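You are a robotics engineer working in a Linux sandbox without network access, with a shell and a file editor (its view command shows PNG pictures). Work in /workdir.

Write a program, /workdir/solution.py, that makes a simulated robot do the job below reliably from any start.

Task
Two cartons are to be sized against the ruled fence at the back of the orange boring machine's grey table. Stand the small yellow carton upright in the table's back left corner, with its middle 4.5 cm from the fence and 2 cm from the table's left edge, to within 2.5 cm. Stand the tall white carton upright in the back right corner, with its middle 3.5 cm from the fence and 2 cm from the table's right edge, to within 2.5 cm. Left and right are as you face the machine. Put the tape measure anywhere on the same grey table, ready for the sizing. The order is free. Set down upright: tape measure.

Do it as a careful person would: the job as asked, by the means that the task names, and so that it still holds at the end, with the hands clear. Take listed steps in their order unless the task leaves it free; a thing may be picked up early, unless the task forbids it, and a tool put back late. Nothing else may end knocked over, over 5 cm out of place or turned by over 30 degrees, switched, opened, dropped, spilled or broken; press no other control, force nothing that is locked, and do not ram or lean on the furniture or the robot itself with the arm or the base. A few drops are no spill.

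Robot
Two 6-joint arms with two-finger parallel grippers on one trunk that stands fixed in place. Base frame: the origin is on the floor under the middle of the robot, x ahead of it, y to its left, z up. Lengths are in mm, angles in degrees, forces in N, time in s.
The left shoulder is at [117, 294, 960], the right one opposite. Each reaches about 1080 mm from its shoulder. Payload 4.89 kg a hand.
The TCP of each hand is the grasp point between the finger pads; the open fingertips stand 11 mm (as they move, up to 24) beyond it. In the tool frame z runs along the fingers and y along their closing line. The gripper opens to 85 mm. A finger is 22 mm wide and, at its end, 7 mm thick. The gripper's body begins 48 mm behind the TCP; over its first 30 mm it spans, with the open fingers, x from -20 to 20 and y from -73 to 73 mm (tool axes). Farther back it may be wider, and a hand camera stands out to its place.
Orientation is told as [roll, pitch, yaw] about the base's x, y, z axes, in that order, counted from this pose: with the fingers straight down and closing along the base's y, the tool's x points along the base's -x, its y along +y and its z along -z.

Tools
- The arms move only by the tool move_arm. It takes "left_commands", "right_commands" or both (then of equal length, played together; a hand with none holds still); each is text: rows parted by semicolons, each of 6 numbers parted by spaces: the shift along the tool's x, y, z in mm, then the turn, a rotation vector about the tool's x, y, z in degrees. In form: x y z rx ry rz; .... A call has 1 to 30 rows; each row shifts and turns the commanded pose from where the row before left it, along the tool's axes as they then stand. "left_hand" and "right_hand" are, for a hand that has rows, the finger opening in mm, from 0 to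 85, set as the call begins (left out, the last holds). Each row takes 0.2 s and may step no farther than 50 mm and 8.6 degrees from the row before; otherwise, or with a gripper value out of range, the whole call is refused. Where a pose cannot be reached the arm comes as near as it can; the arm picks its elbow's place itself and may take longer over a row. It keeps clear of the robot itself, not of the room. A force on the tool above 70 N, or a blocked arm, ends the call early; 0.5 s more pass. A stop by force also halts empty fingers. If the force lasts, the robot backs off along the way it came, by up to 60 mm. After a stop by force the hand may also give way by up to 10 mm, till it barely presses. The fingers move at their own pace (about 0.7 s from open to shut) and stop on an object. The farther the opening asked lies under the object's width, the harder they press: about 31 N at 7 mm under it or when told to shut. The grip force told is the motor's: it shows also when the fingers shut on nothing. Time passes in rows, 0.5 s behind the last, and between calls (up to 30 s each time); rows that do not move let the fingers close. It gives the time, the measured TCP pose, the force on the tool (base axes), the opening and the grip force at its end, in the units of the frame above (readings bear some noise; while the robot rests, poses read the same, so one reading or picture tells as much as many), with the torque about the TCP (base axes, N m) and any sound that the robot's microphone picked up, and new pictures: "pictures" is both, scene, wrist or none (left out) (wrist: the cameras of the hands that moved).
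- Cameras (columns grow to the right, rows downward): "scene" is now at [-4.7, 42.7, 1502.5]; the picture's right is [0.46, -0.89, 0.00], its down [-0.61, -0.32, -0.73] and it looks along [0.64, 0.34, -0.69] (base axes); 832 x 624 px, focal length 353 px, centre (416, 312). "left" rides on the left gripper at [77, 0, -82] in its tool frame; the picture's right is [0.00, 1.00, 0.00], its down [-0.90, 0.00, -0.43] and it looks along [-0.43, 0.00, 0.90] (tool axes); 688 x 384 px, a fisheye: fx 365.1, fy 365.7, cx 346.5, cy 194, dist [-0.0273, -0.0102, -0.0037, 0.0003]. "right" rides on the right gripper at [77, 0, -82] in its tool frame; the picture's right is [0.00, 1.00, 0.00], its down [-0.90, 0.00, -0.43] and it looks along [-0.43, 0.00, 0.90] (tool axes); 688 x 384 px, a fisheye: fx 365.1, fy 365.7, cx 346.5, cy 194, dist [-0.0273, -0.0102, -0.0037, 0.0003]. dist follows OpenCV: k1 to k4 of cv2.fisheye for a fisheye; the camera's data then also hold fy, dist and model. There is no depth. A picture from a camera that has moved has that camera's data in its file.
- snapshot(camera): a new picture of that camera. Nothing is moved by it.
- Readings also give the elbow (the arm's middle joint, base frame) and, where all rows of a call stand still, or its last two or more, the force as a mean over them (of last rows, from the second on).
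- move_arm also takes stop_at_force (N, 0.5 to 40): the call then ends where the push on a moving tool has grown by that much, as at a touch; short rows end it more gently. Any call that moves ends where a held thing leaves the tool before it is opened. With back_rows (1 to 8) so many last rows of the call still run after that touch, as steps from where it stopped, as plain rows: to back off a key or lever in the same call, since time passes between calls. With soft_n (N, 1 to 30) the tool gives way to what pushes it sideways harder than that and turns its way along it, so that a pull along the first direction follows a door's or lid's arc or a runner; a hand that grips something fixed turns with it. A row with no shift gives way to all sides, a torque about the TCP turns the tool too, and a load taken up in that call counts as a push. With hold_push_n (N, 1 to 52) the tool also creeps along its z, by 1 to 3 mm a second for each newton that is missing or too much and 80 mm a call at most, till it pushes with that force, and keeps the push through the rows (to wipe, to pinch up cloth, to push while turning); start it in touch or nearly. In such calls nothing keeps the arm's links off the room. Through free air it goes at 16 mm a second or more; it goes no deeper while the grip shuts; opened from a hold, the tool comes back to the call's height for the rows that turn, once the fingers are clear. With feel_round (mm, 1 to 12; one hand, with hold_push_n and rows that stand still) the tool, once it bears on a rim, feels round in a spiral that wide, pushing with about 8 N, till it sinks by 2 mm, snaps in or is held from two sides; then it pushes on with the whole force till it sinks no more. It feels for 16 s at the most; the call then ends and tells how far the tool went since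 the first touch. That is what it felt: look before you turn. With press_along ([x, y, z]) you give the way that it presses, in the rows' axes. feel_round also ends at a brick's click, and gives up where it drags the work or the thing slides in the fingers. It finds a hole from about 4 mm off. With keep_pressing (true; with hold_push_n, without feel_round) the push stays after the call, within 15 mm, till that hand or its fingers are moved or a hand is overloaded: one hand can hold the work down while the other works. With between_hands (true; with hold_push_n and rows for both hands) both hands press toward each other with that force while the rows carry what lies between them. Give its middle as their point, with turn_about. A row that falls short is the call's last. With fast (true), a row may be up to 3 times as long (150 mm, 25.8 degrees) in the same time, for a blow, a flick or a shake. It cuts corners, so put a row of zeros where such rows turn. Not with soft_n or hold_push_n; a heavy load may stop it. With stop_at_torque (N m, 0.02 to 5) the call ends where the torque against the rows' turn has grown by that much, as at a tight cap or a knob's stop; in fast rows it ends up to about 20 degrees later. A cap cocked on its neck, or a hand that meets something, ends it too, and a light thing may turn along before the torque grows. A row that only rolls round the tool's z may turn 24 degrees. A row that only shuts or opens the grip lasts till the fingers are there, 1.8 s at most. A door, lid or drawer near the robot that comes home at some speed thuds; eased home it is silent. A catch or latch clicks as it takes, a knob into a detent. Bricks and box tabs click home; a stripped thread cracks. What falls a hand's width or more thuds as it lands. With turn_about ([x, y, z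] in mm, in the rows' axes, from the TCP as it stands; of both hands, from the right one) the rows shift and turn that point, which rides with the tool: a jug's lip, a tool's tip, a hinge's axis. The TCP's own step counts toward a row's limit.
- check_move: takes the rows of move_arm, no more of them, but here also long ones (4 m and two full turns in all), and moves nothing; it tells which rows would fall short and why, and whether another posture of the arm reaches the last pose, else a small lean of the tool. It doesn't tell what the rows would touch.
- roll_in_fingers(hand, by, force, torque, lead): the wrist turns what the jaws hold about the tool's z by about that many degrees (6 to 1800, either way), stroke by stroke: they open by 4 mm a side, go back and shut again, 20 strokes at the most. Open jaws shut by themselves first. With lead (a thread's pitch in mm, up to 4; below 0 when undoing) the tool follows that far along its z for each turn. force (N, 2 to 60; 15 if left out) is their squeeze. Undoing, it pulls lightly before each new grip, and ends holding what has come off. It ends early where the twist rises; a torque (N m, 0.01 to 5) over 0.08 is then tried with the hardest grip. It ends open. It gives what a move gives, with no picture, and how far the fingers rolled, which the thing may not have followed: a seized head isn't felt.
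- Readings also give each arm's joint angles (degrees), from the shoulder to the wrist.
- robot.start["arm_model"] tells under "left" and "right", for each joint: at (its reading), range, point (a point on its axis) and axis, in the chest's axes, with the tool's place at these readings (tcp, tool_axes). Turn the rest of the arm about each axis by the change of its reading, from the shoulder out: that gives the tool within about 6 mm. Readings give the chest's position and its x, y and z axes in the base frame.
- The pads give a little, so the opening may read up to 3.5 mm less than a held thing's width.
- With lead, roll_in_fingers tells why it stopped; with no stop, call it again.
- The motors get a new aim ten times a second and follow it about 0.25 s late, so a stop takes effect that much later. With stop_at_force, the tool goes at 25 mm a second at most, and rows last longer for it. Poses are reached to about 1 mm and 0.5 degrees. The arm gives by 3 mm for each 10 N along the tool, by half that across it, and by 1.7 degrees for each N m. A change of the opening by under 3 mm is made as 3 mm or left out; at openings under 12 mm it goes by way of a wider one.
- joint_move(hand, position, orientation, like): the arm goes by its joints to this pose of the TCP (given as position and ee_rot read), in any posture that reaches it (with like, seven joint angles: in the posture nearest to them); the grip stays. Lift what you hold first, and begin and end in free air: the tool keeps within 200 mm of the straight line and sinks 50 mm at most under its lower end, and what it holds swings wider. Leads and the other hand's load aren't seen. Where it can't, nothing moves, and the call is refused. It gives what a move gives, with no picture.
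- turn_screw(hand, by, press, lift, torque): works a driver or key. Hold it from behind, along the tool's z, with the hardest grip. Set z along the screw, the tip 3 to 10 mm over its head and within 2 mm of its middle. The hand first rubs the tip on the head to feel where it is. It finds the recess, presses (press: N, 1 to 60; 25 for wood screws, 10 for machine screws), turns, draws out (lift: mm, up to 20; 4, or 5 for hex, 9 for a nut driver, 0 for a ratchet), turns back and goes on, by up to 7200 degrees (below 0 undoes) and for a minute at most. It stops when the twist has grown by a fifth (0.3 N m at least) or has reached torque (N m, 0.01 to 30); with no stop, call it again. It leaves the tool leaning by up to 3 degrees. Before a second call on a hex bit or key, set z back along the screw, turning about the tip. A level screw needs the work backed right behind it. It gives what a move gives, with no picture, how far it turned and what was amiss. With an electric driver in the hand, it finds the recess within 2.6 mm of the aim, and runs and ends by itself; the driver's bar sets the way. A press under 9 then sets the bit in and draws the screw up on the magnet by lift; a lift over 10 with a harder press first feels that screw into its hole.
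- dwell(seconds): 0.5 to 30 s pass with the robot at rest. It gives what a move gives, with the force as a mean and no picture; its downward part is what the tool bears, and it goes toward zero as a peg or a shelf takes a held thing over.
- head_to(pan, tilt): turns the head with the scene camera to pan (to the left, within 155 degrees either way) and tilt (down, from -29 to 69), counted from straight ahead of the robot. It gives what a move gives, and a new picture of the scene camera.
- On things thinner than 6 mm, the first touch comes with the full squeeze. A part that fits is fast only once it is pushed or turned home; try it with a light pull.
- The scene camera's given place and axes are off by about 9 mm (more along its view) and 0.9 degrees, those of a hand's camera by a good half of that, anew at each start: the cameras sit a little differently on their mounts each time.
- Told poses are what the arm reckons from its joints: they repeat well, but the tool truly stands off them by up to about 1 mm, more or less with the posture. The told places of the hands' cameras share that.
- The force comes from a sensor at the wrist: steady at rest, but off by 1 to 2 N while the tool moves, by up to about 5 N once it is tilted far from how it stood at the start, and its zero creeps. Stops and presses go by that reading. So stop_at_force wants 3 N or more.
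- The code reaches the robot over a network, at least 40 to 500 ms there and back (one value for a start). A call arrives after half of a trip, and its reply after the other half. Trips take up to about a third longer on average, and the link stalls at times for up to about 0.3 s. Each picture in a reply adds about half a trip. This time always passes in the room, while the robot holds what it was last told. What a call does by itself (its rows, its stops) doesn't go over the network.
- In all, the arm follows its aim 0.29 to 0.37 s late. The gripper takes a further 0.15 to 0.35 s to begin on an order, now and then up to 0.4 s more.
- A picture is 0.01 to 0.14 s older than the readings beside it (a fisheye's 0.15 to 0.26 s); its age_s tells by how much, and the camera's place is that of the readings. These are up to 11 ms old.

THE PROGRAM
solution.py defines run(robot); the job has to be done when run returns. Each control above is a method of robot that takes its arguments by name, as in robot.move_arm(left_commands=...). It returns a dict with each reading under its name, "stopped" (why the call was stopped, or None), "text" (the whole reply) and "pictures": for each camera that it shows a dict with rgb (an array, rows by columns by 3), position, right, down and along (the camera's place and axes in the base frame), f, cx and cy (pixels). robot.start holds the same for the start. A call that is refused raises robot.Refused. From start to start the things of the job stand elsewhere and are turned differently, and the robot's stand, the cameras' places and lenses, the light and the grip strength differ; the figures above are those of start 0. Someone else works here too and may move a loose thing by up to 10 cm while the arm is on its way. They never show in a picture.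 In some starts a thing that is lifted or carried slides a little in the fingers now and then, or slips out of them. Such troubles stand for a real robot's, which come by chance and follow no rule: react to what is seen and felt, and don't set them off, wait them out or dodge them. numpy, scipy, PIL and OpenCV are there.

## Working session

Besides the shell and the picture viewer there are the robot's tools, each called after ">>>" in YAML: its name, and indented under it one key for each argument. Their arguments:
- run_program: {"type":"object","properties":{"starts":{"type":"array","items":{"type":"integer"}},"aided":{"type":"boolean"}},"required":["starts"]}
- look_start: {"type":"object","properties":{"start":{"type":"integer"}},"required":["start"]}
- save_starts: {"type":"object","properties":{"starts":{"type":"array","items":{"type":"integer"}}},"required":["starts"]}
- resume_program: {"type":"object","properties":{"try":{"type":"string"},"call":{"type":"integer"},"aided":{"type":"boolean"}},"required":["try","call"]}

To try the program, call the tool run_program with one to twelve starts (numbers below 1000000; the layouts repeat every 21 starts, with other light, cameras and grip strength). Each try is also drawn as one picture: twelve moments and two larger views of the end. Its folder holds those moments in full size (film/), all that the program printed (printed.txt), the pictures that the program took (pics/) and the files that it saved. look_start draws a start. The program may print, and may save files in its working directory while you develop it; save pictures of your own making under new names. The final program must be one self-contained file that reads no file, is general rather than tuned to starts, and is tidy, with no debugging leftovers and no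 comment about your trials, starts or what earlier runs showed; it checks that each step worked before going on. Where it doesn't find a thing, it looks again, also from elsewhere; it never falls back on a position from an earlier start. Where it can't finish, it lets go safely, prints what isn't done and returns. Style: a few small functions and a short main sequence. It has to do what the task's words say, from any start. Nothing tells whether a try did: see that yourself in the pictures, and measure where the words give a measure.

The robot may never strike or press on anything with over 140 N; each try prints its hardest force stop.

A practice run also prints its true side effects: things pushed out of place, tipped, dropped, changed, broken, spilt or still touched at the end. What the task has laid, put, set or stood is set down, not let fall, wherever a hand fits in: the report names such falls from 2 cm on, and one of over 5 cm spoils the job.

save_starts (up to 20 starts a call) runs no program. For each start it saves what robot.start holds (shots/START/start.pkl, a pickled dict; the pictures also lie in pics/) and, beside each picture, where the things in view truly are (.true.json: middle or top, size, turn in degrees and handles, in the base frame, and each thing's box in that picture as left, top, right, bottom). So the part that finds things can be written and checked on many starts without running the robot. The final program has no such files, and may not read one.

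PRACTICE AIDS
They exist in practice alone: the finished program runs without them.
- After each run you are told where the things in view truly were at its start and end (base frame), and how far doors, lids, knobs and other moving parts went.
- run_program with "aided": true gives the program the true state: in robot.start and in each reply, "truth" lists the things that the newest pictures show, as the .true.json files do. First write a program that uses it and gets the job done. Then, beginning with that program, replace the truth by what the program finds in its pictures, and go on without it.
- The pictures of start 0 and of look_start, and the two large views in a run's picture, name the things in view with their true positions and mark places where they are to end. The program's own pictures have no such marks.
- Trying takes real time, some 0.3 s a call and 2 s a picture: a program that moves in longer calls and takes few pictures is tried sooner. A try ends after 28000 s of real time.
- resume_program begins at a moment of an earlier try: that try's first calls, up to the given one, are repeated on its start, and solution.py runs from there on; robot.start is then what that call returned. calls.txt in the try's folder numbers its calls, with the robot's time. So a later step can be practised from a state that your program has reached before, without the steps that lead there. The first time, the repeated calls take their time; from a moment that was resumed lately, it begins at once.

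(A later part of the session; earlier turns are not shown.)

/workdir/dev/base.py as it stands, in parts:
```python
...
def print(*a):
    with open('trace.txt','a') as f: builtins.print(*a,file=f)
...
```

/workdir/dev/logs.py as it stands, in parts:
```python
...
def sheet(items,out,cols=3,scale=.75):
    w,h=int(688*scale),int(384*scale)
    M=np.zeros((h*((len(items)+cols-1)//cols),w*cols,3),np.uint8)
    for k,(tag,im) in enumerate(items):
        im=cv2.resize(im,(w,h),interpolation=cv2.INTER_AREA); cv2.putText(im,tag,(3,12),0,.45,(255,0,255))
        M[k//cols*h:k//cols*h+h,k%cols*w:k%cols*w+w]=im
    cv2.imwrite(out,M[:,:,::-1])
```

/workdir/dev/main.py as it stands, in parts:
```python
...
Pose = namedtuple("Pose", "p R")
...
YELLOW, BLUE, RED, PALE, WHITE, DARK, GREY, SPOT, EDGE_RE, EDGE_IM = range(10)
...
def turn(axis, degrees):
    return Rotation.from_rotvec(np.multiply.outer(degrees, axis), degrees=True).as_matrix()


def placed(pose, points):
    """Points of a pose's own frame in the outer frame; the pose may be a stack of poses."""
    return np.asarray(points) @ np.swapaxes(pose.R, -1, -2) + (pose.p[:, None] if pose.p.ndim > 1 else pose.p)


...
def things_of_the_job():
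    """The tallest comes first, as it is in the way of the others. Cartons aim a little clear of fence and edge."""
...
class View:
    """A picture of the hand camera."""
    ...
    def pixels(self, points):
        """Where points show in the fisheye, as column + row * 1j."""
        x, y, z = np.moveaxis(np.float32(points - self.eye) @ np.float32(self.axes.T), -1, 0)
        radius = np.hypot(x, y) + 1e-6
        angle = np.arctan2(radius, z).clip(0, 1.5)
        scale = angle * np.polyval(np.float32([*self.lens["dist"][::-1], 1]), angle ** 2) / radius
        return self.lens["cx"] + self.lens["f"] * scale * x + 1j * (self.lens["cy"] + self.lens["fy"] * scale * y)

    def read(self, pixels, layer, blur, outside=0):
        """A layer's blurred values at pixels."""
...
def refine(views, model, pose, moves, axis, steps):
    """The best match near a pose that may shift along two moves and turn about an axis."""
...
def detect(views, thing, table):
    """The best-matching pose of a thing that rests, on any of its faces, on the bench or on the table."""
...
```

```bash
cd /workdir; ls; ls dev runs; wc -l dev/main.py dev/wrap.py; cat dev/main.py
```

```text
dev
pics
runs
shots
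solution.py
start0
dev:
aided1.py
base.py
cal1.py
cal2.py
calib_run.py
colours.py
ev1.py
ev2.py
faces.py
logs.py
main.py
mont.py
see.py
slip.py
vis.py
wrap.py

runs:
002_start1
003_start0
004_start0
005_start1
005_start13
005_start2
005_start3
005_start5
005_start6
005_start8
005_start9
006_start5
006_start9
007_start12
007_start15
007_start17
007_start19
007_start4
007_start8
  615 dev/main.py
   48 dev/wrap.py
  663 total
"""Stand two cartons in the back corners of the boring machine's table and put the tape measure on it.

The left arm does the work and its hand camera does the seeing. Things are found by matching small
models of their shape and colours against the pictures. Lengths are in mm, angles in degrees.
"""
from collections import namedtuple
from itertools import product

import cv2
import numpy as np
from scipy.spatial.transform import Rotation

X, Y, Z = np.eye(3)
DOWN = np.diag([-1.0, 1.0, -1.0])
SHOULDER = np.array([117.0, 294.0, 960.0])

# The machine, in the table's frame: origin at the middle of the fence's foot, x to the back, y to the left.
TABLE_Z, TABLE_RISE, DEPTH, HALF_WIDTH = 900.0, 40.0, 360.0, 280.0
TABLE_LINES = [((x, -HALF_WIDTH, z), (x, HALF_WIDTH, z)) for x, z in ((-359, 0), (-290, 0), (-230, 0), (-170, 0), (24, 30))]
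TABLE_LINES += [((-DEPTH, y, 0), (0, y, 0)) for y in (-HALF_WIDTH, HALF_WIDTH)]
FIXTURES = {
    "bench": ((-900, -900, -200), (300, 900, -TABLE_RISE)),
    "table": ((-DEPTH, -HALF_WIDTH, -TABLE_RISE), (0, HALF_WIDTH, 0)),
    "fence": ((0, -HALF_WIDTH, 0), (25, HALF_WIDTH, 30)),
    "fence stops": ((-3, -225, 0), (30, 225, 60)),
    "bit": ((-80, -70, 60), (150, 70, 220)),
    "head and lever": ((-140, -140, 220), (150, 100, 700)),
    "left neighbour": ((-430, 525, -TABLE_RISE), (150, 900, 30)),
    "right neighbour": ((-430, -900, -TABLE_RISE), (150, -480, 120)),
}
SEARCH_SPOTS = [(-400, 0), (-400, 300), (-400, -250), (-180, 400), (-150, 150), (-150, -200)]
WORK_SPOTS = [(-265, 20), (-265, 160), (-265, -120)]

SEEN = 0.45         # the least match that counts as a sighting
TOLERANCE = 15      # a carton farther than this from its place is put there again
WIDEST_GRIP = 76
SAFE_Z = TABLE_Z + 200

Pose = namedtuple("Pose", "p R")
Model = namedtuple("Model", "size cue points normals colours edges edge_normals")
Plan = namedtuple("Plan", "width grasp route")
YELLOW, BLUE, RED, PALE, WHITE, DARK, GREY, SPOT, EDGE_RE, EDGE_IM = range(10)


# ---------------------------------------------------------------- geometry

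def turn(axis, degrees):
    return Rotation.from_rotvec(np.multiply.outer(degrees, axis), degrees=True).as_matrix()


def placed(pose, points):
    """Points of a pose's own frame in the outer frame; the pose may be a stack of poses."""
    return np.asarray(points) @ np.swapaxes(pose.R, -1, -2) + (pose.p[:, None] if pose.p.ndim > 1 else pose.p)


def compose(a, b):
    return Pose(a.p + a.R @ b.p, a.R @ b.R)


def inverse(pose):
    return Pose(-pose.p @ pose.R, pose.R.T)


def shifted(pose, by):
    return Pose(pose.p + by, pose.R)


def backed_off(tool, distance):
    return shifted(tool, -distance * tool.R[:, 2])


def path(poses, step, degrees):
    """The poses with as many between them as keeps each step within the limits."""
    result = [poses[0]]
    for a, b in zip(poses, poses[1:]):
        swing = Rotation.from_matrix(b.R @ a.R.T).as_rotvec(degrees=True)
        count = int(max(np.linalg.norm(b.p - a.p) / step, np.linalg.norm(swing) / degrees)) + 1
        result += [Pose(a.p + t * (b.p - a.p), turn(swing, t) @ a.R) for t in np.linspace(0, 1, count + 1)[1:]]
    return result


def climb(score, start, steps, rounds=12, samples=60):
    """Maximise score over parameter vectors by sampling round the best ones so far."""
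    random = np.random.default_rng(0)
    best, spread = np.array(start, float), np.diag(np.square(steps))
    for _ in range(rounds):
        trials = random.multivariate_normal(best, spread, samples)
        elite = trials[np.argsort(-score(trials))[:samples // 6]]
        spread = 0.4 * spread + 0.6 * (elite - best).T @ (elite - best) / len(elite)
        best = elite.mean(0)
    return best, score(best[None])[0]


# ---------------------------------------------------------------- the things

def prism(outline, thickness, paint, cue, step):
    """Sample the faces and edges of an (x, z) outline that is drawn out along y."""
    def spread(length):
        count = max(round(length / step), 1)
        return (np.arange(count) + 0.5) / count

    corners = np.insert(np.array(outline, float), 1, 0, axis=1)
    sides = np.roll(corners, -1, 0) - corners
    outward = np.cross(sides, Y) / np.linalg.norm(sides, axis=1)[:, None]
    size = np.ptp(corners, axis=0) + thickness * Y
    faces = [(size * [a - 0.5, s / 2, b - 0.5], s * Y) for s, a, b in product((-1, 1), spread(size[0]), spread(size[2]))]
    faces = [(p, n) for p, n in faces if (np.sum((p - corners) * outward, 1) < -2).all()]
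    edges = []
    for corner, side, normal, before in zip(corners, sides, outward, np.roll(outward, 1, 0)):
        along = [corner + a * side for a in spread(np.linalg.norm(side))]
        across = [(b - 0.5) * thickness * Y for b in spread(thickness)]
        faces += [(a + b, normal) for a, b in product(along, across)]
        edges += [(a + s * thickness / 2 * Y, side / len(along), normal, s * Y) for a, s in product(along, (-1, 1))]
        edges += [(corner + b, thickness * Y / len(across), normal, before) for b in across]
    points, normals = np.array(faces).transpose(1, 0, 2)
    middle, span, *edge_normals = np.array(edges).transpose(1, 0, 2)
    colours = np.array([paint(*p, n) for p, n in faces])
    return Model(size, cue, points, normals, colours, (middle - span / 2, middle + span / 2), edge_normals)


def rectangle(length, height):
    return np.array([(-1, -1), (-1, 1), (1, 1), (1, -1)]) * (length / 2, height / 2)


def paint_white(x, y, z, normal):
    return RED if normal[1] < -0.5 and -25 < x < 3 and 14 < z < 54 else WHITE


def paint_yellow(x, y, z, normal):
    if normal[1] < -0.5:
        return PALE if abs(x - 4) < 15 and abs(z + 15) < 7 else YELLOW
    return YELLOW if z > 25 else PALE


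def paint_tape(x, y, z, normal):
    if abs(normal[1]) < 0.5:
        return BLUE if abs(y) < 4 and x > 14 and z > 14 else DARK
    label = abs(x + 3) < 20 and abs(z) < 12 if y < 0 else abs(x - 3) < 11
    return (GREY if label else BLUE) if np.hypot(x + 1, z - 1) < 26 else DARK


class Thing:
    """A thing of the job: its models, where it belongs on the table, and where it was last seen."""

    def __init__(self, name, shape, place=None, aims=()):
        self.name, self.place, self.aims = name, place, aims
        self.model, self.sketch = prism(*shape, step=8), prism(*shape, step=22)
        self.pose = None

    def height(self, R):
        return abs(R[2]) @ self.model.size


def things_of_the_job():
    """The tallest comes first, as it is in the way of the others. Cartons aim a little clear of fence and edge."""
    case = [(-36, -33.5), (-35, 3), (-30, 19), (-17, 30), (-2, 33.5), (14, 30), (27, 20), (34, 4), (36, -33.5)]
    return [
        Thing("white carton", (rectangle(70, 135), 35, paint_white, SPOT), (-35, 20 - HALF_WIDTH), [(-41, 23 - HALF_WIDTH)]),
        Thing("tape measure", (case, 32, paint_tape, BLUE), None, [(-195, -100), (-195, 100), (-195, 0)]),
        Thing("yellow carton", (rectangle(88, 72), 24, paint_yellow, YELLOW), (-45, HALF_WIDTH - 20), [(-50, HALF_WIDTH - 22)]),
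    ]


# ---------------------------------------------------------------- seeing

def ramp(value, zero, one):
    return np.clip((value - zero) / (one - zero), 0, 1)


def feature_maps(rgb):
    """One layer from -1 to 1 for each colour class, and two for the doubled direction of edges."""
    rgb = cv2.GaussianBlur(np.float32(rgb) / 255, (0, 0), 1)
    hue, sat, val = cv2.split(cv2.cvtColor(rgb, cv2.COLOR_RGB2HSV))
    hue = (hue + 60) % 360 - 60
    grey = ramp(sat, 0.40, 0.27)
    colours = np.dstack([
        ramp(abs(hue - 56), 17, 12) * ramp(sat, 0.45, 0.6),
        ramp(abs(hue - 225), 35, 25) * ramp(sat, 0.22, 0.35),
        ramp(abs(hue), 18, 13) * ramp(sat, 0.35, 0.5),
        grey * ramp(val, 0.2, 0.35),
        grey * ramp(val, 0.2, 0.8),
        ramp(val, 0.45, 0.28),
        grey,
        ramp(cv2.morphologyEx(val * grey, cv2.MORPH_TOPHAT, np.ones((121, 121))), 0.1, 0.25) * ramp(val, 0.4, 0.55)])
    tone = np.log(rgb + 0.1)
    slope = (cv2.Sobel(tone, -1, 0, 1) - 1j * cv2.Sobel(tone, -1, 1, 0)) / 8
    edge = (slope ** 2).mean(2) / ((abs(slope) ** 2).mean(2) + 0.04 ** 2)
    return np.float32(np.dstack([2 * colours - 1, edge.real, edge.imag]))


class View:
    """A picture of the hand camera."""

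    def __init__(self, picture):
        self.lens = picture
        self.eye = np.array(picture["position"], float)
        self.axes = np.array([picture[k] for k in ("right", "down", "along")], float)
        self.maps = {0: feature_maps(picture["rgb"])}

    def remount(self, mount):
        """Correct the camera's told place by a turn and a shift in its own axes."""
        self.eye = self.eye - mount[3:] @ self.axes
        self.axes = self.axes @ turn(mount[:3] @ self.axes, 1)
        return self

    def pixels(self, points):
        """Where points show in the fisheye, as column + row * 1j."""
        x, y, z = np.moveaxis(np.float32(points - self.eye) @ np.float32(self.axes.T), -1, 0)
        radius = np.hypot(x, y) + 1e-6
        angle = np.arctan2(radius, z).clip(0, 1.5)
        scale = angle * np.polyval(np.float32([*self.lens["dist"][::-1], 1]), angle ** 2) / radius
        return self.lens["cx"] + self.lens["f"] * scale * x + 1j * (self.lens["cy"] + self.lens["fy"] * scale * y)

    def read(self, pixels, layer, blur, outside=0):
        """A layer's blurred values at pixels."""
        if blur not in self.maps:
            self.maps[blur] = cv2.GaussianBlur(self.maps[0], (0, 0), blur)
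        maps = self.maps[blur]
        rows, columns = np.rint(pixels.imag).astype(int), np.rint(pixels.real).astype(int)
        r, c = rows.clip(0, maps.shape[0] - 1), columns.clip(0, maps.shape[1] - 1)
        return np.where((r == rows) & (c == columns), maps[r, c, layer], outside)

    def follows(self, starts, ends, blur):
        """How well the picture's edges follow short lines, and the lines' lengths in the picture."""
        a, b = self.pixels(starts), self.pixels(ends)
        edge = self.read((a + b) / 2, EDGE_RE, blur) - 1j * self.read((a + b) / 2, EDGE_IM, blur)
        length = abs(b - a) + 1e-6
        return (edge * ((b - a) / length) ** 2).real, length

    def match(self, model, poses, blur):
        """How well each pose of the model explains the picture: 0 or less for not at all, 1 at best."""
        def facing(points, normals):
            return np.einsum("hji,hj->hi", poses.R, self.eye - poses.p) @ normals.T - np.sum(points * normals, 1)

        area = facing(model.points, model.normals).clip(1e-6)
        colour = self.read(self.pixels(placed(poses, model.points)), model.colours, blur)
        one, other = (facing(model.edges[0], normals) > 0 for normals in model.edge_normals)
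        sharp = np.sum(np.prod(model.edge_normals, 0), 1) < 0.5
        edge, length = self.follows(*(placed(poses, ends) for ends in model.edges), blur)
        length = length * ((one ^ other) + 0.4 * (one & other & sharp)) + 1e-6
        return 0.4 * np.average(colour, 1, area) + 0.6 * np.average(edge, 1, length)


def refine(views, model, pose, moves, axis, steps):
    """The best match near a pose that may shift along two moves and turn about an axis."""
    def poses(q):
        return Pose(pose.p + q[..., :2] @ moves, turn(axis, q[..., 2]) @ pose.R)

    def score(blur):
        return lambda q: np.mean([view.match(model, poses(q), blur) for view in views], 0)

    rough, _ = climb(score(3), [0, 0, 0], steps, 6, 42)
    best, value = climb(score(0), rough, [2, 2, 2], 6, 42)
    return poses(best), value


def table_match(views, q, blur):
    """Match of the table's lines; each row of q is its x, y and yaw, then the camera's error on its mount."""
    lines = [np.linspace(a, b, 40) for a, b in TABLE_LINES]
    starts, ends = np.vstack([line[:-1] for line in lines]), np.vstack([line[1:] for line in lines])
    origin, total = np.insert(q[:, :2], 2, TABLE_Z, axis=1), 0
    for view in views:
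        error = turn(q[:, 3:6] @ view.axes, 1)
        seen_at = view.eye + np.einsum("hij,hj->hi", error, origin - view.eye) + q[:, 6:] @ view.axes
        table = Pose(seen_at, error @ turn(Z, q[:, 2]))
        total += view.follows(placed(table, starts), placed(table, ends), blur)[0].mean(1) / len(views)
    return total - 1e-4 * np.sum((q[:, 3:] / [0.3, 0.3, 0.3, 3, 3, 3]) ** 2, 1)


def spot_table(view):
    """The table's rough place, as a grey top of its size that is framed by its lines."""
    q = np.array([(*row, 0, 0, 0, 0, 0, 0) for row in product(range(850, 1200, 10), range(0, 550, 10), (-8, -4, 0, 4, 8))])
    top = [(x, y, 0) for x, y in product(np.linspace(10 - DEPTH, -10, 5), np.linspace(10 - HALF_WIDTH, HALF_WIDTH - 10, 7))]
    tables = Pose(np.insert(q[:, :2], 2, TABLE_Z, axis=1), turn(Z, q[:, 2]))
    q = q[np.argsort(-view.read(view.pixels(placed(tables, top)), GREY, 0).mean(1))[:1000]]
    return q[np.argmax(table_match([view], q, 4))]


def on_table(table, point, margin=0):
    x, y, _ = np.moveaxis(placed(inverse(table), point), -1, 0)
    return (abs(x + DEPTH / 2) < DEPTH / 2 - margin) & (abs(y) < HALF_WIDTH - margin)


def detect(views, thing, table):
    """The best-matching pose of a thing that rests, on any of its faces, on the bench or on the table."""
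    spots = placed(table, [(x, y, 0) for x, y in product(range(-490, 0, 10), range(-470, 620, 10))])
    spots -= np.outer(~on_table(table, spots), TABLE_RISE * Z)
    found = [(None, -1)]
    for rest in (np.eye(3), *turn(X, [90, 180, 270]), *turn(Y, [90, 270])):
        middles = spots + thing.height(rest) / 2 * Z
        cue = np.max([view.read(view.pixels(middles), thing.model.cue, 10, outside=-1) for view in views], 0)
        middles = middles[np.argsort(-cue)[:min(np.sum(cue > -0.9), 500)]]
        if not len(middles):
            break
        turns = turn(Z, np.arange(0, 360, 20)) @ rest
        scores = np.array([sum(view.match(thing.sketch, Pose(middles, np.tile(R, (len(middles), 1, 1))), 4)
                               for view in views) for R in turns])
        for _ in range(2):
            i, j = np.unravel_index(scores.argmax(), scores.shape)
            pose, score = refine(views, thing.model, Pose(middles[j], turns[i]), np.array([X, Y]), Z, [5, 5, 8])
            found.append((pose, score + 0.01 * rest[2, 2]))
            scores[np.ix_(np.arange(i - 3, i + 4) % len(turns), np.linalg.norm(middles - middles[j], axis=1) < 40)] = -9
    return max(found, key=lambda sighting: sighting[1])


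# ---------------------------------------------------------------- the arm
< truncated lines 355-376 >
...; False if the arm was stopped on the way."""
        steps = path([self.pose, *poses, poses[-1]], step, 8)
        for i in range(0, len(steps) - 1, 30):
            self.state = self.robot.move_arm(**{f"{self.side}_commands": rows(steps[i:i + 31])}, **options)
            if self.state["stopped"]:
                return False
        return True

    def reaches(self, *poses):
        steps = path([self.pose, *poses], 400, 60)
        return "every row is in reach" in self.robot.check_move(**{f"{self.side}_commands": rows(steps)})["text"]

    def set_opening(self, opening):
        self.move(self.pose, **{f"{self.side}_hand": float(min(opening, 85))})

    def holds(self, width):
        return self.state[f"{self.side}_finger_force"] > 2 and abs(self.state[f"{self.side}_opening"] - width - 2) < 6

    def look(self):
        return View(self.robot.snapshot(camera=self.side)["pictures"][self.side]).remount(self.mount)


# ---------------------------------------------------------------- planning

def hand_spheres(width):
    """The hand, from wide of a thing to shut on it, as rows of x, y, z and radius in the tool's frame."""
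    spheres = [(77, 0, -85, 26), (45, 0, -95, 22), (0, 0, -90, 42), (0, 0, -140, 45), (0, 0, -190, 45), (0, 0, -242, 62)]
    for opening, side in product((width, min(width + 24, 85)), (-1, 1)):
        half, tip = opening / 2, 24 - 13 * (opening / 85) ** 2.5
        spheres += [(x, side * (half + 3.5), tip - 3.5, 3.5) for x in (-7.5, 7.5)]
        spheres += [(0, side * (half + 6), tip - 24, 11), (0, side * (half + 14), tip - 48, 15), (0, side * (44 + half / 4), -62, 20)]
    return np.array(spheres)


def clearance(tools, spheres, boxes):
    """For each of a stack of tool poses, the least gap between its spheres and the boxes."""
    middles = placed(tools, spheres[:, :3])
    gaps = [np.linalg.norm((abs((middles - box.p) @ box.R) - half).clip(0), axis=-1) - spheres[:, 3] for box, half in boxes]
    return np.min(gaps, (0, 2))


def grasps(thing):
    """For each level closing line and lean of the hand: the width, the tool's axes, and grasp points with their merit."""
    model, pose = thing.model, thing.pose
    for k, sign, lean in product(range(3), (1, -1), range(-60, 61, 10)):
        if model.size[k] > WIDEST_GRIP or abs(pose.R[2, k]) > 0.5:
            continue
        closing = sign * pose.R[:, k]
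        ahead = np.cross(closing, Z) / np.linalg.norm(np.cross(closing, Z))
        up = np.cross(ahead, closing)
        R = turn(closing, -lean) @ np.column_stack([-ahead, closing, -up])
        offsets = np.array([a * ahead + b * up for a, b in product(range(-48, 49, 4), range(-9, 70, 3))])
        towards_palm = -R[:, 2]
        depth = np.max(model.points @ pose.R.T @ towards_palm) - offsets @ towards_palm
        inset = np.delete(model.size / 2 - abs((offsets + 4 * R[:, 2]) @ pose.R), k, 1).min(1)
        good = (depth < 33) & (inset > 3)
        if good.any():
            yield model.size[k], R, offsets[good], inset[good].clip(0, 18)


def ranked_grasps(thing, targets, boxes):
    """Grasps that are clear of everything both where the thing is and at a target, the best first."""
    options = []
    for (width, R, offsets, merit), (rank, target) in product(grasps(thing), enumerate(targets)):
        change = target.R @ thing.pose.R.T
        ends = [(thing.pose.p, offsets, R), (target.p, offsets @ change.T, change @ R)]
        if any(axes[2, 2] > -0.45 or axes[1, 1] < -0.6 for _, _, axes in ends):
            continue
        spheres = np.vstack([hand_spheres(width) - [0, 0, back, 0] for back in (0, 30, 70, 120)])
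        gap, cost = 8, 0.3 * width + 0.1 * rank - merit
        for middle, offset, axes in ends:
            gap = np.minimum(gap, clearance(Pose(middle + offset, axes), spheres, boxes))
            cost = cost + 0.3 * np.hypot(offset[:, 0], offset[:, 1]) + 15 * (1 + axes[2, 2]) - 2 * axes[1, 1]
        cost = np.where(gap > 1.5, cost - 2 * gap, np.inf)
        if np.isfinite(cost.min()):
            options.append((cost.min(), width, Pose(thing.pose.p + offsets[cost.argmin()], R), target))
    return [option[1:] for option in sorted(options, key=lambda option: option[0])]


def carry_route(thing, width, grasp, target, table, boxes):
    """The thing's poses on a low, clear way onto the table, and along it to just short of the target."""
    held = compose(inverse(grasp), thing.pose)
    outline = placed(held, thing.model.edges[0])
    spheres = np.vstack([hand_spheres(width), np.insert(outline, 3, 0, axis=1)])
    nearest = placed(inverse(table), thing.pose.p)[:2].clip((-290, -220), (-100, 220))
    for rise, spot in product((20, 50, 90, 140), [nearest, *WORK_SPOTS]):
        level = TABLE_Z + max(thing.height(thing.pose.R), thing.height(target.R)) / 2 + rise
        stations = [thing.pose, Pose(placed(table, (*spot, 0)), thing.pose.R), shifted(target, -45 * table.R[:, 0])]
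        route = [Pose(np.append(station.p[:2], level), station.R) for station in stations]
        tools = path([compose(station, inverse(held)) for station in route], 15, 8)
        if clearance(Pose(*map(np.array, zip(*tools))), spheres, boxes).min() > 14 - 10 * on_table(table, thing.pose.p):
            return route
    return None


def axis_to_raise(thing):
    """The thing's own direction that a quarter turn in the fingers should bring up next."""
    up = thing.pose.R[2]
    return Z if abs(up[2]) < 0.5 and (abs(up[0]) > 0.5 or thing.model.size[0] <= WIDEST_GRIP) else X


def target_lists(thing, table):
    """Where to take the thing next: its place if it stands, else a turn towards upright; failing that, a handier spot."""
    def resting(spots, up, across):
        turns = [np.array([np.cross(sign * across, up), sign * across, up]) for sign in (1, -1)]
        return [Pose(placed(table, (*spot, thing.height(R) / 2)), table.R @ R) for spot, R in product(spots, turns)]

    up = np.eye(3)[np.argmax(abs(thing.pose.R[2]))]
    up = up * np.sign(up @ thing.pose.R[2])
    if up[2] > 0.5:
        return resting(thing.aims, Z, Y), resting(WORK_SPOTS, Z, Y)
    raised = axis_to_raise(thing)
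    return resting(WORK_SPOTS, raised, up) + resting(WORK_SPOTS, raised, np.cross(up, raised)), resting(WORK_SPOTS, up, raised)


# ---------------------------------------------------------------- the job

class Job:
    """The working arm and what it knows of the table and the things."""

    def __init__(self, robot):
        self.arm, self.things, self.table = Arm(robot, "left"), things_of_the_job(), None

    def aloft(self, pose):
        """A pose near the given one that is above the things and in front of the machine's head."""
        past = max(placed(inverse(self.table), pose.p)[0] + 250, 0)
        return shifted(pose, max(SAFE_Z - pose.p[2], 0) * Z - past * self.table.R[:, 0])

    def travel(self, pose, opening=85):
        return self.arm.move(self.aloft(self.arm.pose), self.aloft(pose), pose, left_hand=float(min(opening, 85)))

    def survey(self):
        """Measure the table from three sides, and with it how the camera really sits on the hand."""
        for x, y in ((600, 380), (600, 150), (560, 550)):
            self.arm.move(Pose(np.array([x, y, 1250.0]), DOWN))
            views = [self.arm.look()]
            q = spot_table(views[0])
            self.table = Pose(np.append(q[:2], TABLE_Z), turn(Z, q[2]))
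            for spot, yaw in (((-330, 100, 250), -70), ((-330, 0, 290), 0), ((-330, -100, 250), 70)):
                self.arm.move(Pose(placed(self.table, spot), turn(Z, yaw) @ turn(Y, -5) @ DOWN))
                views.append(self.arm.look())
            q, _ = climb(lambda q: table_match(views, q, 4), q, [5, 5, 1, 0.3, 0.3, 0.3, 3, 3, 3], 10, 180)
            q, score = climb(lambda q: table_match(views, q, 1.5), q, [2, 2, 0.3, 0.2, 0.2, 0.2, 2, 2, 2], 25, 180)
            if score > 0.25:
                self.table, self.arm.mount = Pose(np.append(q[:2], TABLE_Z), turn(Z, q[2])), q[3:]
                self.notice([views[0].remount(q[3:])], self.things)
                return True
        return False

    def notice(self, views, things):
        """Update the poses of those things that show in the views, and return them."""
        seen = []
        for thing in things:
            pose, score = detect(views, thing, self.table)
            if score > SEEN:
                thing.pose = pose
                seen.append(thing)
        return seen

    def views_of(self, spot):
        """Look at a spot from its left and from its right, leaning the more the farther off it lies."""
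        spot = np.append(spot[:2], TABLE_Z + 40)
        R = turn(Y, -np.clip((np.linalg.norm(spot - SHOULDER) - 600) / 9, 0, 35)) @ DOWN
        eye = Pose(spot - R @ [-52, 0, 188], R)
        side = 80 * Y * (1 if self.arm.pose.p[1] > spot[1] else -1)
        self.travel(shifted(eye, side))
        views = [self.arm.look()]
        self.arm.move(shifted(eye, -side))
        return views + [self.arm.look()]

    def find(self, thing):
        """Look where the thing was last, then all over the bench, until it is seen from nearby."""
        spots = [placed(self.table, (*spot, 0)) for spot in SEARCH_SPOTS]
        if thing.pose is not None:
            spots.insert(0, thing.pose.p)
        for _ in range(len(spots) + 3):
            spot = spots.pop(0)
            if thing in self.notice(self.views_of(spot), self.things):
                if np.linalg.norm((thing.pose.p - spot)[:2]) < 60:
                    return True
                spots.insert(0, thing.pose.p)
            if not spots:
                break
        thing.pose = None
        return False

    def in_place(self, thing):
        if thing.pose is None or thing.pose.R[2, 2] < 0.95:
            return False
        x, y, _ = placed(inverse(self.table), thing.pose.p)
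        if thing.place is None:
            return -220 < x < -40 and abs(y) < HALF_WIDTH - 110
        return np.hypot(x - thing.place[0], y - thing.place[1]) < TOLERANCE

    def obstacles(self, thing):
        boxes = [(Pose(placed(self.table, np.mean(box, 0)), self.table.R), np.ptp(box, axis=0) / 2) for box in FIXTURES.values()]
        return boxes + [(other.pose, other.model.size / 2) for other in self.things if other is not thing and other.pose]

    def plan(self, thing):
        """The best way to take the thing one step on that is clear and within reach, with its target."""
        boxes = self.obstacles(thing)
        for targets in target_lists(thing, self.table):
            free = [target for target in targets
                    if all(np.linalg.norm((other.pose.p - target.p)[:2]) > 110 for other in self.things if other is not thing and other.pose)]
            for width, grasp, target in ranked_grasps(thing, free, boxes)[:40]:
                route = carry_route(thing, width, grasp, target, self.table, boxes)
                if route:
                    hold = compose(inverse(thing.pose), grasp)
                    tools = [compose(station, hold) for station in (*route, shifted(target, 30 * Z + 8 * X), shifted(target, -10 * Z))]
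                    if self.arm.reaches(self.aloft(backed_off(grasp, 120)), backed_off(grasp, 120), grasp, *tools):
                        return Plan(width, grasp, [*route, target])
        return None

    def pick_up(self, thing, plan):
        """Come near, see that the thing is still there, feel the way in and grip it."""
        if not self.travel(backed_off(plan.grasp, 120), plan.width + 24):
            return False
        pose, score = refine([self.arm.look()], thing.model, thing.pose, np.array([X, Y]), Z, [3, 3, 3])
        if score < 0.25 or np.linalg.norm(pose.p - thing.pose.p) > 8:
            return False
        if not (self.arm.move(backed_off(plan.grasp, 50)) and self.arm.move(plan.grasp, step=5, stop_at_force=6)):
            return False
        self.arm.set_opening(plan.width - 5)
        return self.arm.holds(plan.width)

    def held_pose(self, thing, held):
        """How the thing sits in the fingers now, given how it sat when it was gripped."""
        view, tool = self.arm.look(), self.arm.pose
        expected = compose(tool, held)
        _, unmoved = refine([view], thing.model, expected, tool.R.T[[0, 2]], tool.R[:, 1], [0.5, 0.5, 0.5])
        pose, score = refine([view], thing.model, expected, tool.R.T[[0, 2]], tool.R[:, 1], [15, 15, 10])
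        return compose(inverse(tool), pose) if score > unmoved + 0.05 else held

    def carry(self, thing, plan):
        """Take the gripped thing to just above its target, allowing for any slide in the fingers."""
        held = compose(inverse(plan.grasp), thing.pose)
        *route, target = plan.route
        for station in route:
            if not (self.arm.move(compose(station, inverse(held)), step=20) and self.arm.holds(plan.width)):
                return held
        held = self.held_pose(thing, held)
        short, above = (compose(station, inverse(held)) for station in (route[-1], shifted(target, 18 * Z)))
        if self.arm.move(short, step=10) and self.arm.reaches(above):
            self.arm.move(above, step=5, stop_at_force=5)
        return held

    def set_down(self, thing, held):
        """Lower the thing until it touches what is under it."""
        now = compose(self.arm.pose, held)
        floor = TABLE_Z if on_table(self.table, now.p) else TABLE_Z - TABLE_RISE
        fall = now.p[2] - thing.height(now.R) / 2 - floor
        self.arm.move(shifted(self.arm.pose, -(fall + 15) * Z), step=4, stop_at_force=4)

    def handle(self, thing, plan):
        """One pick and place; whatever happens, it ends with the hand open and drawn back."""
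        if self.pick_up(thing, plan):
            held = self.carry(thing, plan)
            if self.arm.holds(plan.width):
                self.set_down(thing, held)
            thing.pose = compose(self.arm.pose, held)
        self.arm.set_opening(plan.width + 24)
        self.arm.move(backed_off(self.arm.pose, 75), step=15)

    def settle(self, thing):
        """Look, and handle the thing, until it is seen in its place. True if it had to be handled."""
        for attempt in range(10):
            if not self.find(thing) or self.in_place(thing):
                break
            plan = self.plan(thing)
            if plan is None:
                break
            self.handle(thing, plan)
        return attempt > 0


def run(robot):
    Arm(robot, "right").move(Pose(np.array([420.0, -330.0, 1200.0]), DOWN))
    job = Job(robot)
    if not job.survey():
        print("Nothing is done: the machine's table was not found.")
        return
    for _ in range(4):
        handled = [job.settle(thing) for thing in job.things]
        if not any(handled):
            break
    job.travel(Pose(np.array([500.0, 400.0, 1200.0]), DOWN))
    for thing in job.things:
        print(f"The {thing.name} stands in its place." if job.in_place(thing) else f"Not done: the {thing.name}.")
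```

```bash
cd /workdir; cat dev/wrap.py; echo ------; cat dev/ev2.py; echo ------; cat dev/logs.py; echo -----; cat dev/vis.py; echo ----; cat dev/base.py
```

```text
# ======================= DEV WRAPPER =======================
import pickle, time, traceback, builtins
LOG=[]; TRUTH={}; NAMES={'white carton':'sash stop box','yellow carton':'bouillon box','tape measure':'tape measure'}
np.set_printoptions(precision=1,suppress=True,linewidth=200)
def tr(*a):
    with open('trace.txt','a') as f: builtins.print(*a,file=f)
def desc(p): return 'None' if p is None else '%s up%s yaw%.0f'%(p.p.round(),p.R[2].round(1),np.degrees(np.arctan2(p.R[1,0],p.R[0,0])) if abs(p.R[2,0])<.7 else np.degrees(np.arctan2(p.R[1,2],p.R[0,2])))
def tdesc(n):
    t=TRUTH.get(NAMES[n]); return '' if t is None else 'TRUE %s y%s t%s'%(np.array(t['centre']),t['yaw'],t['tilt'])
class Spy:
    def __init__(s,r): s.r=r; s.start=r.start; s.Refused=r.Refused; s.tag=''; s.job=None; s.n=0
    def __getattr__(s,k):
        def f(**kw):
            r=getattr(s.r,k)(**kw); s.n+=1
            for t in r.get('truth') or []: TRUTH[t['name']]=t
            if k=='snapshot':
                p=dict(r['pictures'][kw['camera']]); p['rgb']=cv2.imencode('.png',p['rgb'])[1]
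                LOG.append((s.tag,kw['camera'],p,r.get('truth'),dict(mount=s.job.arm.mount,table=s.job.table and tuple(s.job.table),tool=tuple(s.job.arm.pose),n=s.n)))
            if k=='move_arm' and r['stopped']: tr('      stop',s.n,r['time_s'],r['left_position'],r['left_wrist_force'],r['stopped'][:80])
            if 'heard' in r.get('text',''): tr('      ',[l for l in r['text'].split('\n') if 'heard' in l])
            if k=='move_arm' and 'short' in r['text']: tr('      SHORT',[l for l in r['text'].split('\n') if 'short' in l])
            return r
        return f
def hook(name,after):
    old=getattr(Job,name)
    def f(self,*a):
        spy=self.arm.robot; spy.job=self; was=spy.tag
        spy.tag=(a[0].name.split()[0]+' ' if a and isinstance(a[0],Thing) else '')+name
        t0=time.process_time(); n0=spy.n; r=old(self,*a); spy.tag=was
        tr('%-22s'%((a[0].name.split()[0]+' ' if a and isinstance(a[0],Thing) else '')+name),'#%d-%d %.0fs cpu%.1f'%(n0,spy.n,self.arm.state['time_s'],time.process_time()-t0),*after(self,r,*a)); return r
    setattr(Job,name,f)
def lean(R): return 'lean%.0f yaw%.0f'%(np.degrees(np.arctan2(-R[2,0],-R[2,2])),np.degrees(np.arctan2(-R[0,1],R[1,1])))
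hook('survey',lambda j,r:(r,desc(j.table),j.arm.mount))
hook('find',lambda j,r,t:(r,desc(t.pose),tdesc(t.name)))
hook('plan',lambda j,r,t:(None,) if r is None else (r.width,(r.grasp.p-t.pose.p),lean(r.grasp.R),'via',r.route[1].p.round(),'to',desc(r.route[-1]),lean(r.route[-1].R@t.pose.R.T@r.grasp.R)))
hook('pick_up',lambda j,r,t,p:(r,j.arm.state['left_opening'],j.arm.state['left_finger_force'],tdesc(t.name)))
hook('held_pose',lambda j,r,t,h:('same' if r is h else 'SLID',desc(compose(j.arm.pose,r)),tdesc(t.name)))
hook('carry',lambda j,r,t,p:(j.arm.state['left_opening'],tdesc(t.name)))
hook('set_down',lambda j,r,t,h:(tdesc(t.name),))
_detect=detect
def detect(views,thing,table):
    r=_detect(views,thing,table); tr('      detect',thing.name,'%.2f'%r[1],desc(r[0])); return r
_run=run
def run(robot):
    try: _run(Spy(robot))
    finally: pickle.dump(LOG,open('log.pkl','wb'))
------
from main import *; from logs import read; import glob,time
np.set_printoptions(precision=1,suppress=True,linewidth=200)
N={'white carton':'sash stop box','yellow carton':'bouillon box','tape measure':'tape measure'}
things=things_of_the_job()
for r in sorted(glob.glob('../runs/00[57]_*')):
    L=read(r); v=View(L[0][2]); T={t['name']:t for t in L[0][3]}; tb=T['hinge borer table']['top']
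    t0=time.time(); q=spot_table(v); table=Pose(np.array([tb[0]+125,tb[1],900]),np.eye(3))
    out=[r[-7:],q[:3]-[tb[0]+125,tb[1],0]]
    for t in things:
        p,s=detect([v],t,table); out+=[t.name[0],'%.2f'%s,(p.p-T[N[t.name]]['centre']).round(),round(p.R[2,2])]
    print(*out,round(time.time()-t0,1))
------
import pickle,cv2,numpy as np,glob,sys
def read(run):
    L=pickle.load(open(run+'/log.pkl','rb'))
    for l in L: l[2]['rgb']=cv2.imdecode(l[2]['rgb'],1)
    return L
def sheet(items,out,cols=3,scale=.75):
    w,h=int(688*scale),int(384*scale)
    M=np.zeros((h*((len(items)+cols-1)//cols),w*cols,3),np.uint8)
    for k,(tag,im) in enumerate(items):
        im=cv2.resize(im,(w,h),interpolation=cv2.INTER_AREA); cv2.putText(im,tag,(3,12),0,.45,(255,0,255))
        M[k//cols*h:k//cols*h+h,k%cols*w:k%cols*w+w]=im
    cv2.imwrite(out,M[:,:,::-1])
-----
import numpy as np, cv2, json, glob
def load(png):
    d=json.load(open(png[:-4]+'.json'))
    d={k:(np.array(v) if isinstance(v,list) else v) for k,v in d.items()}
    d['rgb']=cv2.imread(png)[:,:,::-1].copy(); return d
def project(pic,P):
    c=(np.asarray(P,float)-pic['position'])@np.array([pic['right'],pic['down'],pic['along']]).T
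    r=np.hypot(c[...,0],c[...,1])+1e-9
    if 'dist' in pic:
        t=np.arctan2(r,c[...,2]); s=t*np.polyval([*pic['dist'][::-1],1],t*t)/r
    else: s=1/np.maximum(c[...,2],1e-3)
    return np.stack([pic['cx']+pic['f']*s*c[...,0],pic['cy']+pic.get('fy',pic['f'])*s*c[...,1]],-1)
def ortho(pic,z,x0=540,x1=1140,y0=-150,y1=650,res=1.0,grid=True):
    X,Y=np.meshgrid(np.arange(x1,x0,-res),np.arange(y1,y0,-res),indexing='ij')
    uv=project(pic,np.stack([X,Y,X*0+z],-1)).astype(np.float32)
    im=cv2.remap(pic['rgb'],uv[...,0],uv[...,1],cv2.INTER_LINEAR)
    if grid:
        for x in range(int(np.ceil(x0/50)*50),x1,50):
            for y in range(int(np.ceil(y0/50)*50),y1,50):
                cv2.drawMarker(im,(int((y1-y)/res),int((x1-x)/res)),(0,255,0),0,5)
            cv2.putText(im,str(x),(0,int((x1-x)/res)),0,.35,(0,255,255))
        for y in range(int(np.ceil(y0/50)*50),y1,50): cv2.putText(im,str(y),(int((y1-y)/res),10),0,.35,(0,255,255))
    return im
def save(f,im): cv2.imwrite(f,np.ascontiguousarray(im[:,:,::-1]))
----
import numpy as np, cv2, pickle
from scipy.spatial.transform import Rotation as Rot
import builtins
def print(*a):
    with open('trace.txt','a') as f: builtins.print(*a,file=f)
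DOWN=np.diag([-1.,1,-1])
def ori(pitch=0,yaw=0,roll=0):
    return Rot.from_euler('xyz',[roll,-pitch,yaw],degrees=True).as_matrix()@DOWN
def pose(r,h):
    return np.array(r[h+'_position'],float), Rot.from_euler('xyz',r[h+'_ee_rot'],degrees=True).as_matrix()@DOWN
def rows(p0,R0,p1,R1,step=45,turn=8):
    rv=Rot.from_matrix(R0.T@R1).as_rotvec()
    n=int(max(1,np.ceil(np.linalg.norm(p1-p0)/step),np.ceil(np.degrees(np.linalg.norm(rv))/turn)))
    out=[];R=R0
    for i in range(n):
        out.append(np.r_[R.T@(p1-p0)/n,np.degrees(rv)/n]); R=R@Rot.from_rotvec(rv/n).as_matrix()
    return out
def txt(rs): return '; '.join(' '.join('%.3f'%v for v in r) for r in rs)
class B:
    def __init__(s,robot): s.robot=robot; s.r=robot.start
    def go(s,h,p,R=None,step=45,**k):
        p0,R0=pose(s.r,h)
        if R is None: R=R0
        rs=rows(p0,R0,np.array(p,float),R,step)
        for i in range(0,len(rs),30):
            s.r=s.robot.move_arm(**{h+'_commands':txt(rs[i:i+30])},**k)
        print('go',h,np.round(p),'->',s.r[h+'_position'],s.r[h+'_ee_rot'],s.r[h+'_joint angles'],s.r[h+'_wrist_force'],s.r['stopped'],s.r['time_s'])
        return s.r
    def grip(s,h,w):
        s.r=s.robot.move_arm(**{h+'_commands':'0 0 0 0 0 0',h+'_hand':w})
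        print('grip',w,s.r[h+'_opening'],s.r[h+'_finger_force'],s.r[h+'_wrist_force'],s.r['stopped'],s.r['time_s'])
        return s.r
    def check(s,h,p,R):
        p0,R0=pose(s.r,h)
        return s.robot.check_move(**{h+'_commands':txt(rows(p0,R0,np.array(p,float),R,200,30))})
```

```bash
cd /workdir; sed -n 268,305p dev/main.py; cd dev; sed -i "s/L=read(r); v=View(L\[0\]\[2\]); T={t\['name'\]:t for t in L\[0\]\[3\]}/L=read(r); l=[l for l in L if l[0]=='survey' and l[1]=='left'][0]; v=View(l[2]); T={t['name']:t for t in l[3]}/" ev2.py; python3 ev2.py
```

```text
def spot_table(view):
    """The table's rough place, as a grey top of its size that is framed by its lines."""
    q = np.array([(*row, 0, 0, 0, 0, 0, 0) for row in product(range(850, 1200, 10), range(0, 550, 10), (-8, -4, 0, 4, 8))])
    top = [(x, y, 0) for x, y in product(np.linspace(10 - DEPTH, -10, 5), np.linspace(10 - HALF_WIDTH, HALF_WIDTH - 10, 7))]
    tables = Pose(np.insert(q[:, :2], 2, TABLE_Z, axis=1), turn(Z, q[:, 2]))
    q = q[np.argsort(-view.read(view.pixels(placed(tables, top)), GREY, 0).mean(1))[:1000]]
    return q[np.argmax(table_match([view], q, 4))]


def on_table(table, point, margin=0):
    x, y, _ = np.moveaxis(placed(inverse(table), point), -1, 0)
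    return (abs(x + DEPTH / 2) < DEPTH / 2 - margin) & (abs(y) < HALF_WIDTH - margin)


def detect(views, thing, table):
    """The best-matching pose of a thing that rests, on any of its faces, on the bench or on the table."""
    spots = placed(table, [(x, y, 0) for x, y in product(range(-490, 0, 10), range(-470, 620, 10))])
    spots -= np.outer(~on_table(table, spots), TABLE_RISE * Z)
    found = [(None, -1)]
    for rest in (np.eye(3), *turn(X, [90, 180, 270]), *turn(Y, [90, 270])):
        middles = spots + thing.height(rest) / 2 * Z
        cue = np.max([view.read(view.pixels(middles), thing.model.cue, 10, outside=-1) for view in views], 0)
        middles = middles[np.argsort(-cue)[:min(np.sum(cue > -0.9), 500)]]
        if not len(middles):
            break
        turns = turn(Z, np.arange(0, 360, 20)) @ rest
        scores = np.array([sum(view.match(thing.sketch, Pose(middles, np.tile(R, (len(middles), 1, 1))), 4)
                               for view in views) for R in turns])
        for _ in range(2):
            i, j = np.unravel_index(scores.argmax(), scores.shape)
            pose, score = refine(views, thing.model, Pose(middles[j], turns[i]), np.array([X, Y]), Z, [5, 5, 8])
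            found.append((pose, score + 0.01 * rest[2, 2]))
            scores[np.ix_(np.arange(i - 3, i + 4) % len(turns), np.linalg.norm(middles - middles[j], axis=1) < 40)] = -9
    return max(found, key=lambda sighting: sighting[1])


_start1 [ -5. -10.   0.] w 0.51 [ -3. -10.   0.] 1 t 0.59 [-4. -8.  0.] 1 y 0.58 [-4. -9.  0.] 1 1.4
start13 [-5. 10.  0.] w 0.63 [-4.  1.  0.] 1 t 0.70 [-5.  4.  3.] 0 y 0.51 [-48. -60.   8.] 0 1.4
_start2 [-5.  0.  0.] w 0.64 [-3.  1.  0.] 1 t 0.67 [-5.  3.  0.] 1 y 0.57 [-6.  4.  0.] 1 1.5
_start3 [5. 0. 0.] w 0.63 [ 1. 13.  0.] 1 t 0.56 [ 4. 10.  0.] 1 y 0.58 [ -53. -220.    8.] 0 1.5
_start5 [-5.  0.  0.] w 0.82 [1. 2. 0.] 1 t 0.61 [1. 3. 0.] 1 y 0.54 [  38. -127.    8.] 0 1.5
_start6 [  5. -10.   0.] w 0.60 [ 3. -8.  0.] 1 t 0.68 [ 3. -8.  0.] 1 y 0.64 [  49. -167.   16.] 0 1.4
_start8 [-5.  0.  0.] w 0.69 [-2. -3.  0.] 1 t 0.52 [-3. -5.  0.] 1 y 0.69 [-4. -5.  0.] 1 1.4
_start9 [-5.  0.  0.] w 0.27 [-80. 383. -32.] 0 t 0.73 [-3.  0.  0.] 1 y 0.60 [-4.  0.  0.] 1 1.4
start12 [-5.  0.  0.] w 0.67 [-1.  2.  0.] 1 t 0.79 [-1.  3.  0.] 1 y 0.47 [  15. -209.   16.] 0 1.4
start15 [ -5. -10.   0.] w 0.66 [-6. -4.  0.] 1 t 0.57 [ -9. -10.   0.] 1 y 0.56 [ -9. -15.   0.] 1 1.5
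start17 [ -5. -10.   0.] w 0.65 [-0. -7.  0.] 1 t 0.78 [ 2. -7.  0.] 1 y 0.65 [ 0. -9.  0.] 1 1.6
start19 [5. 0. 0.] w 0.70 [  2. -11.   0.] 1 t 0.53 [  2. -13.   0.] 1 y 0.51 [6. 2. 0.] 1 1.4
_start4 [-15.   0.   0.] w 0.75 [-9.  1.  0.] 1 t 0.64 [-11.   2.   0.] 1 y 0.51 [-140. -137.    8.] 0 1.4
_start8 [ -5. -10.   0.] w 0.79 [-4. -3.  0.] 1 t 0.49 [-4. -4.  0.] 1 y 0.54 [82. 37.  0.] -1 1.4
```

```bash
cd /workdir/dev; cat > ev3.py <<'E'
from main import *; from logs import read,sheet; import glob,time
N={'white carton':'sash stop box','yellow carton':'bouillon box','tape measure':'tape measure'}
things=things_of_the_job()
def draw(im,v,model,pose,col):
    a,b=(v.pixels(placed(pose,e)) for e in model.edges)
    for p,q in zip(a,b): cv2.line(im,(int(p.real*8),int(p.imag*8)),(int(q.real*8),int(q.imag*8)),col,1,cv2.LINE_AA,3)
if __name__=='__main__':
  items=[]
  for r in ['005_start13','005_start3','005_start6','007_start4','007_start8','005_start9']:
    L=read('../runs/'+r); l=[l for l in L if l[0]=='survey' and l[1]=='left'][0]; v=View(l[2]); T={t['name']:t for t in l[3]}; tb=T['hinge borer table']['top']
    table=Pose(np.array([tb[0]+125,tb[1],900]),np.eye(3))
    im=l[2]['rgb'].copy(); t=things[2]
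    p,s=detect([v],t,table); draw(im,v,t.model,p,(255,0,255))
    tp=Pose(np.array(T[N[t.name]]['centre'],float),turn(Z,T[N[t.name]]['yaw']))
    print(r,s,refine([v],t.model,tp,np.array([X,Y]),Z,[5,5,3])[1])
    items+=[(r,im),(r,np.uint8(127.5*(v.maps[0][...,[YELLOW,SPOT,BLUE]]+1)))]
  sheet(items,'/tmp/a.png',2,.8)
E
python3 ev3.py
```

```text
005_start13 0.5143793563463687 0.4977170049041685
005_start3 0.5841674471896913 0.4005224306487686
005_start6 0.6358639454333839 0.534231621341123
007_start4 0.5137816177952905 0.0287813498898061
007_start8 0.540654751437814 0.5356697651540604
005_start9 0.6035887435522008 0.6007114370408422
```

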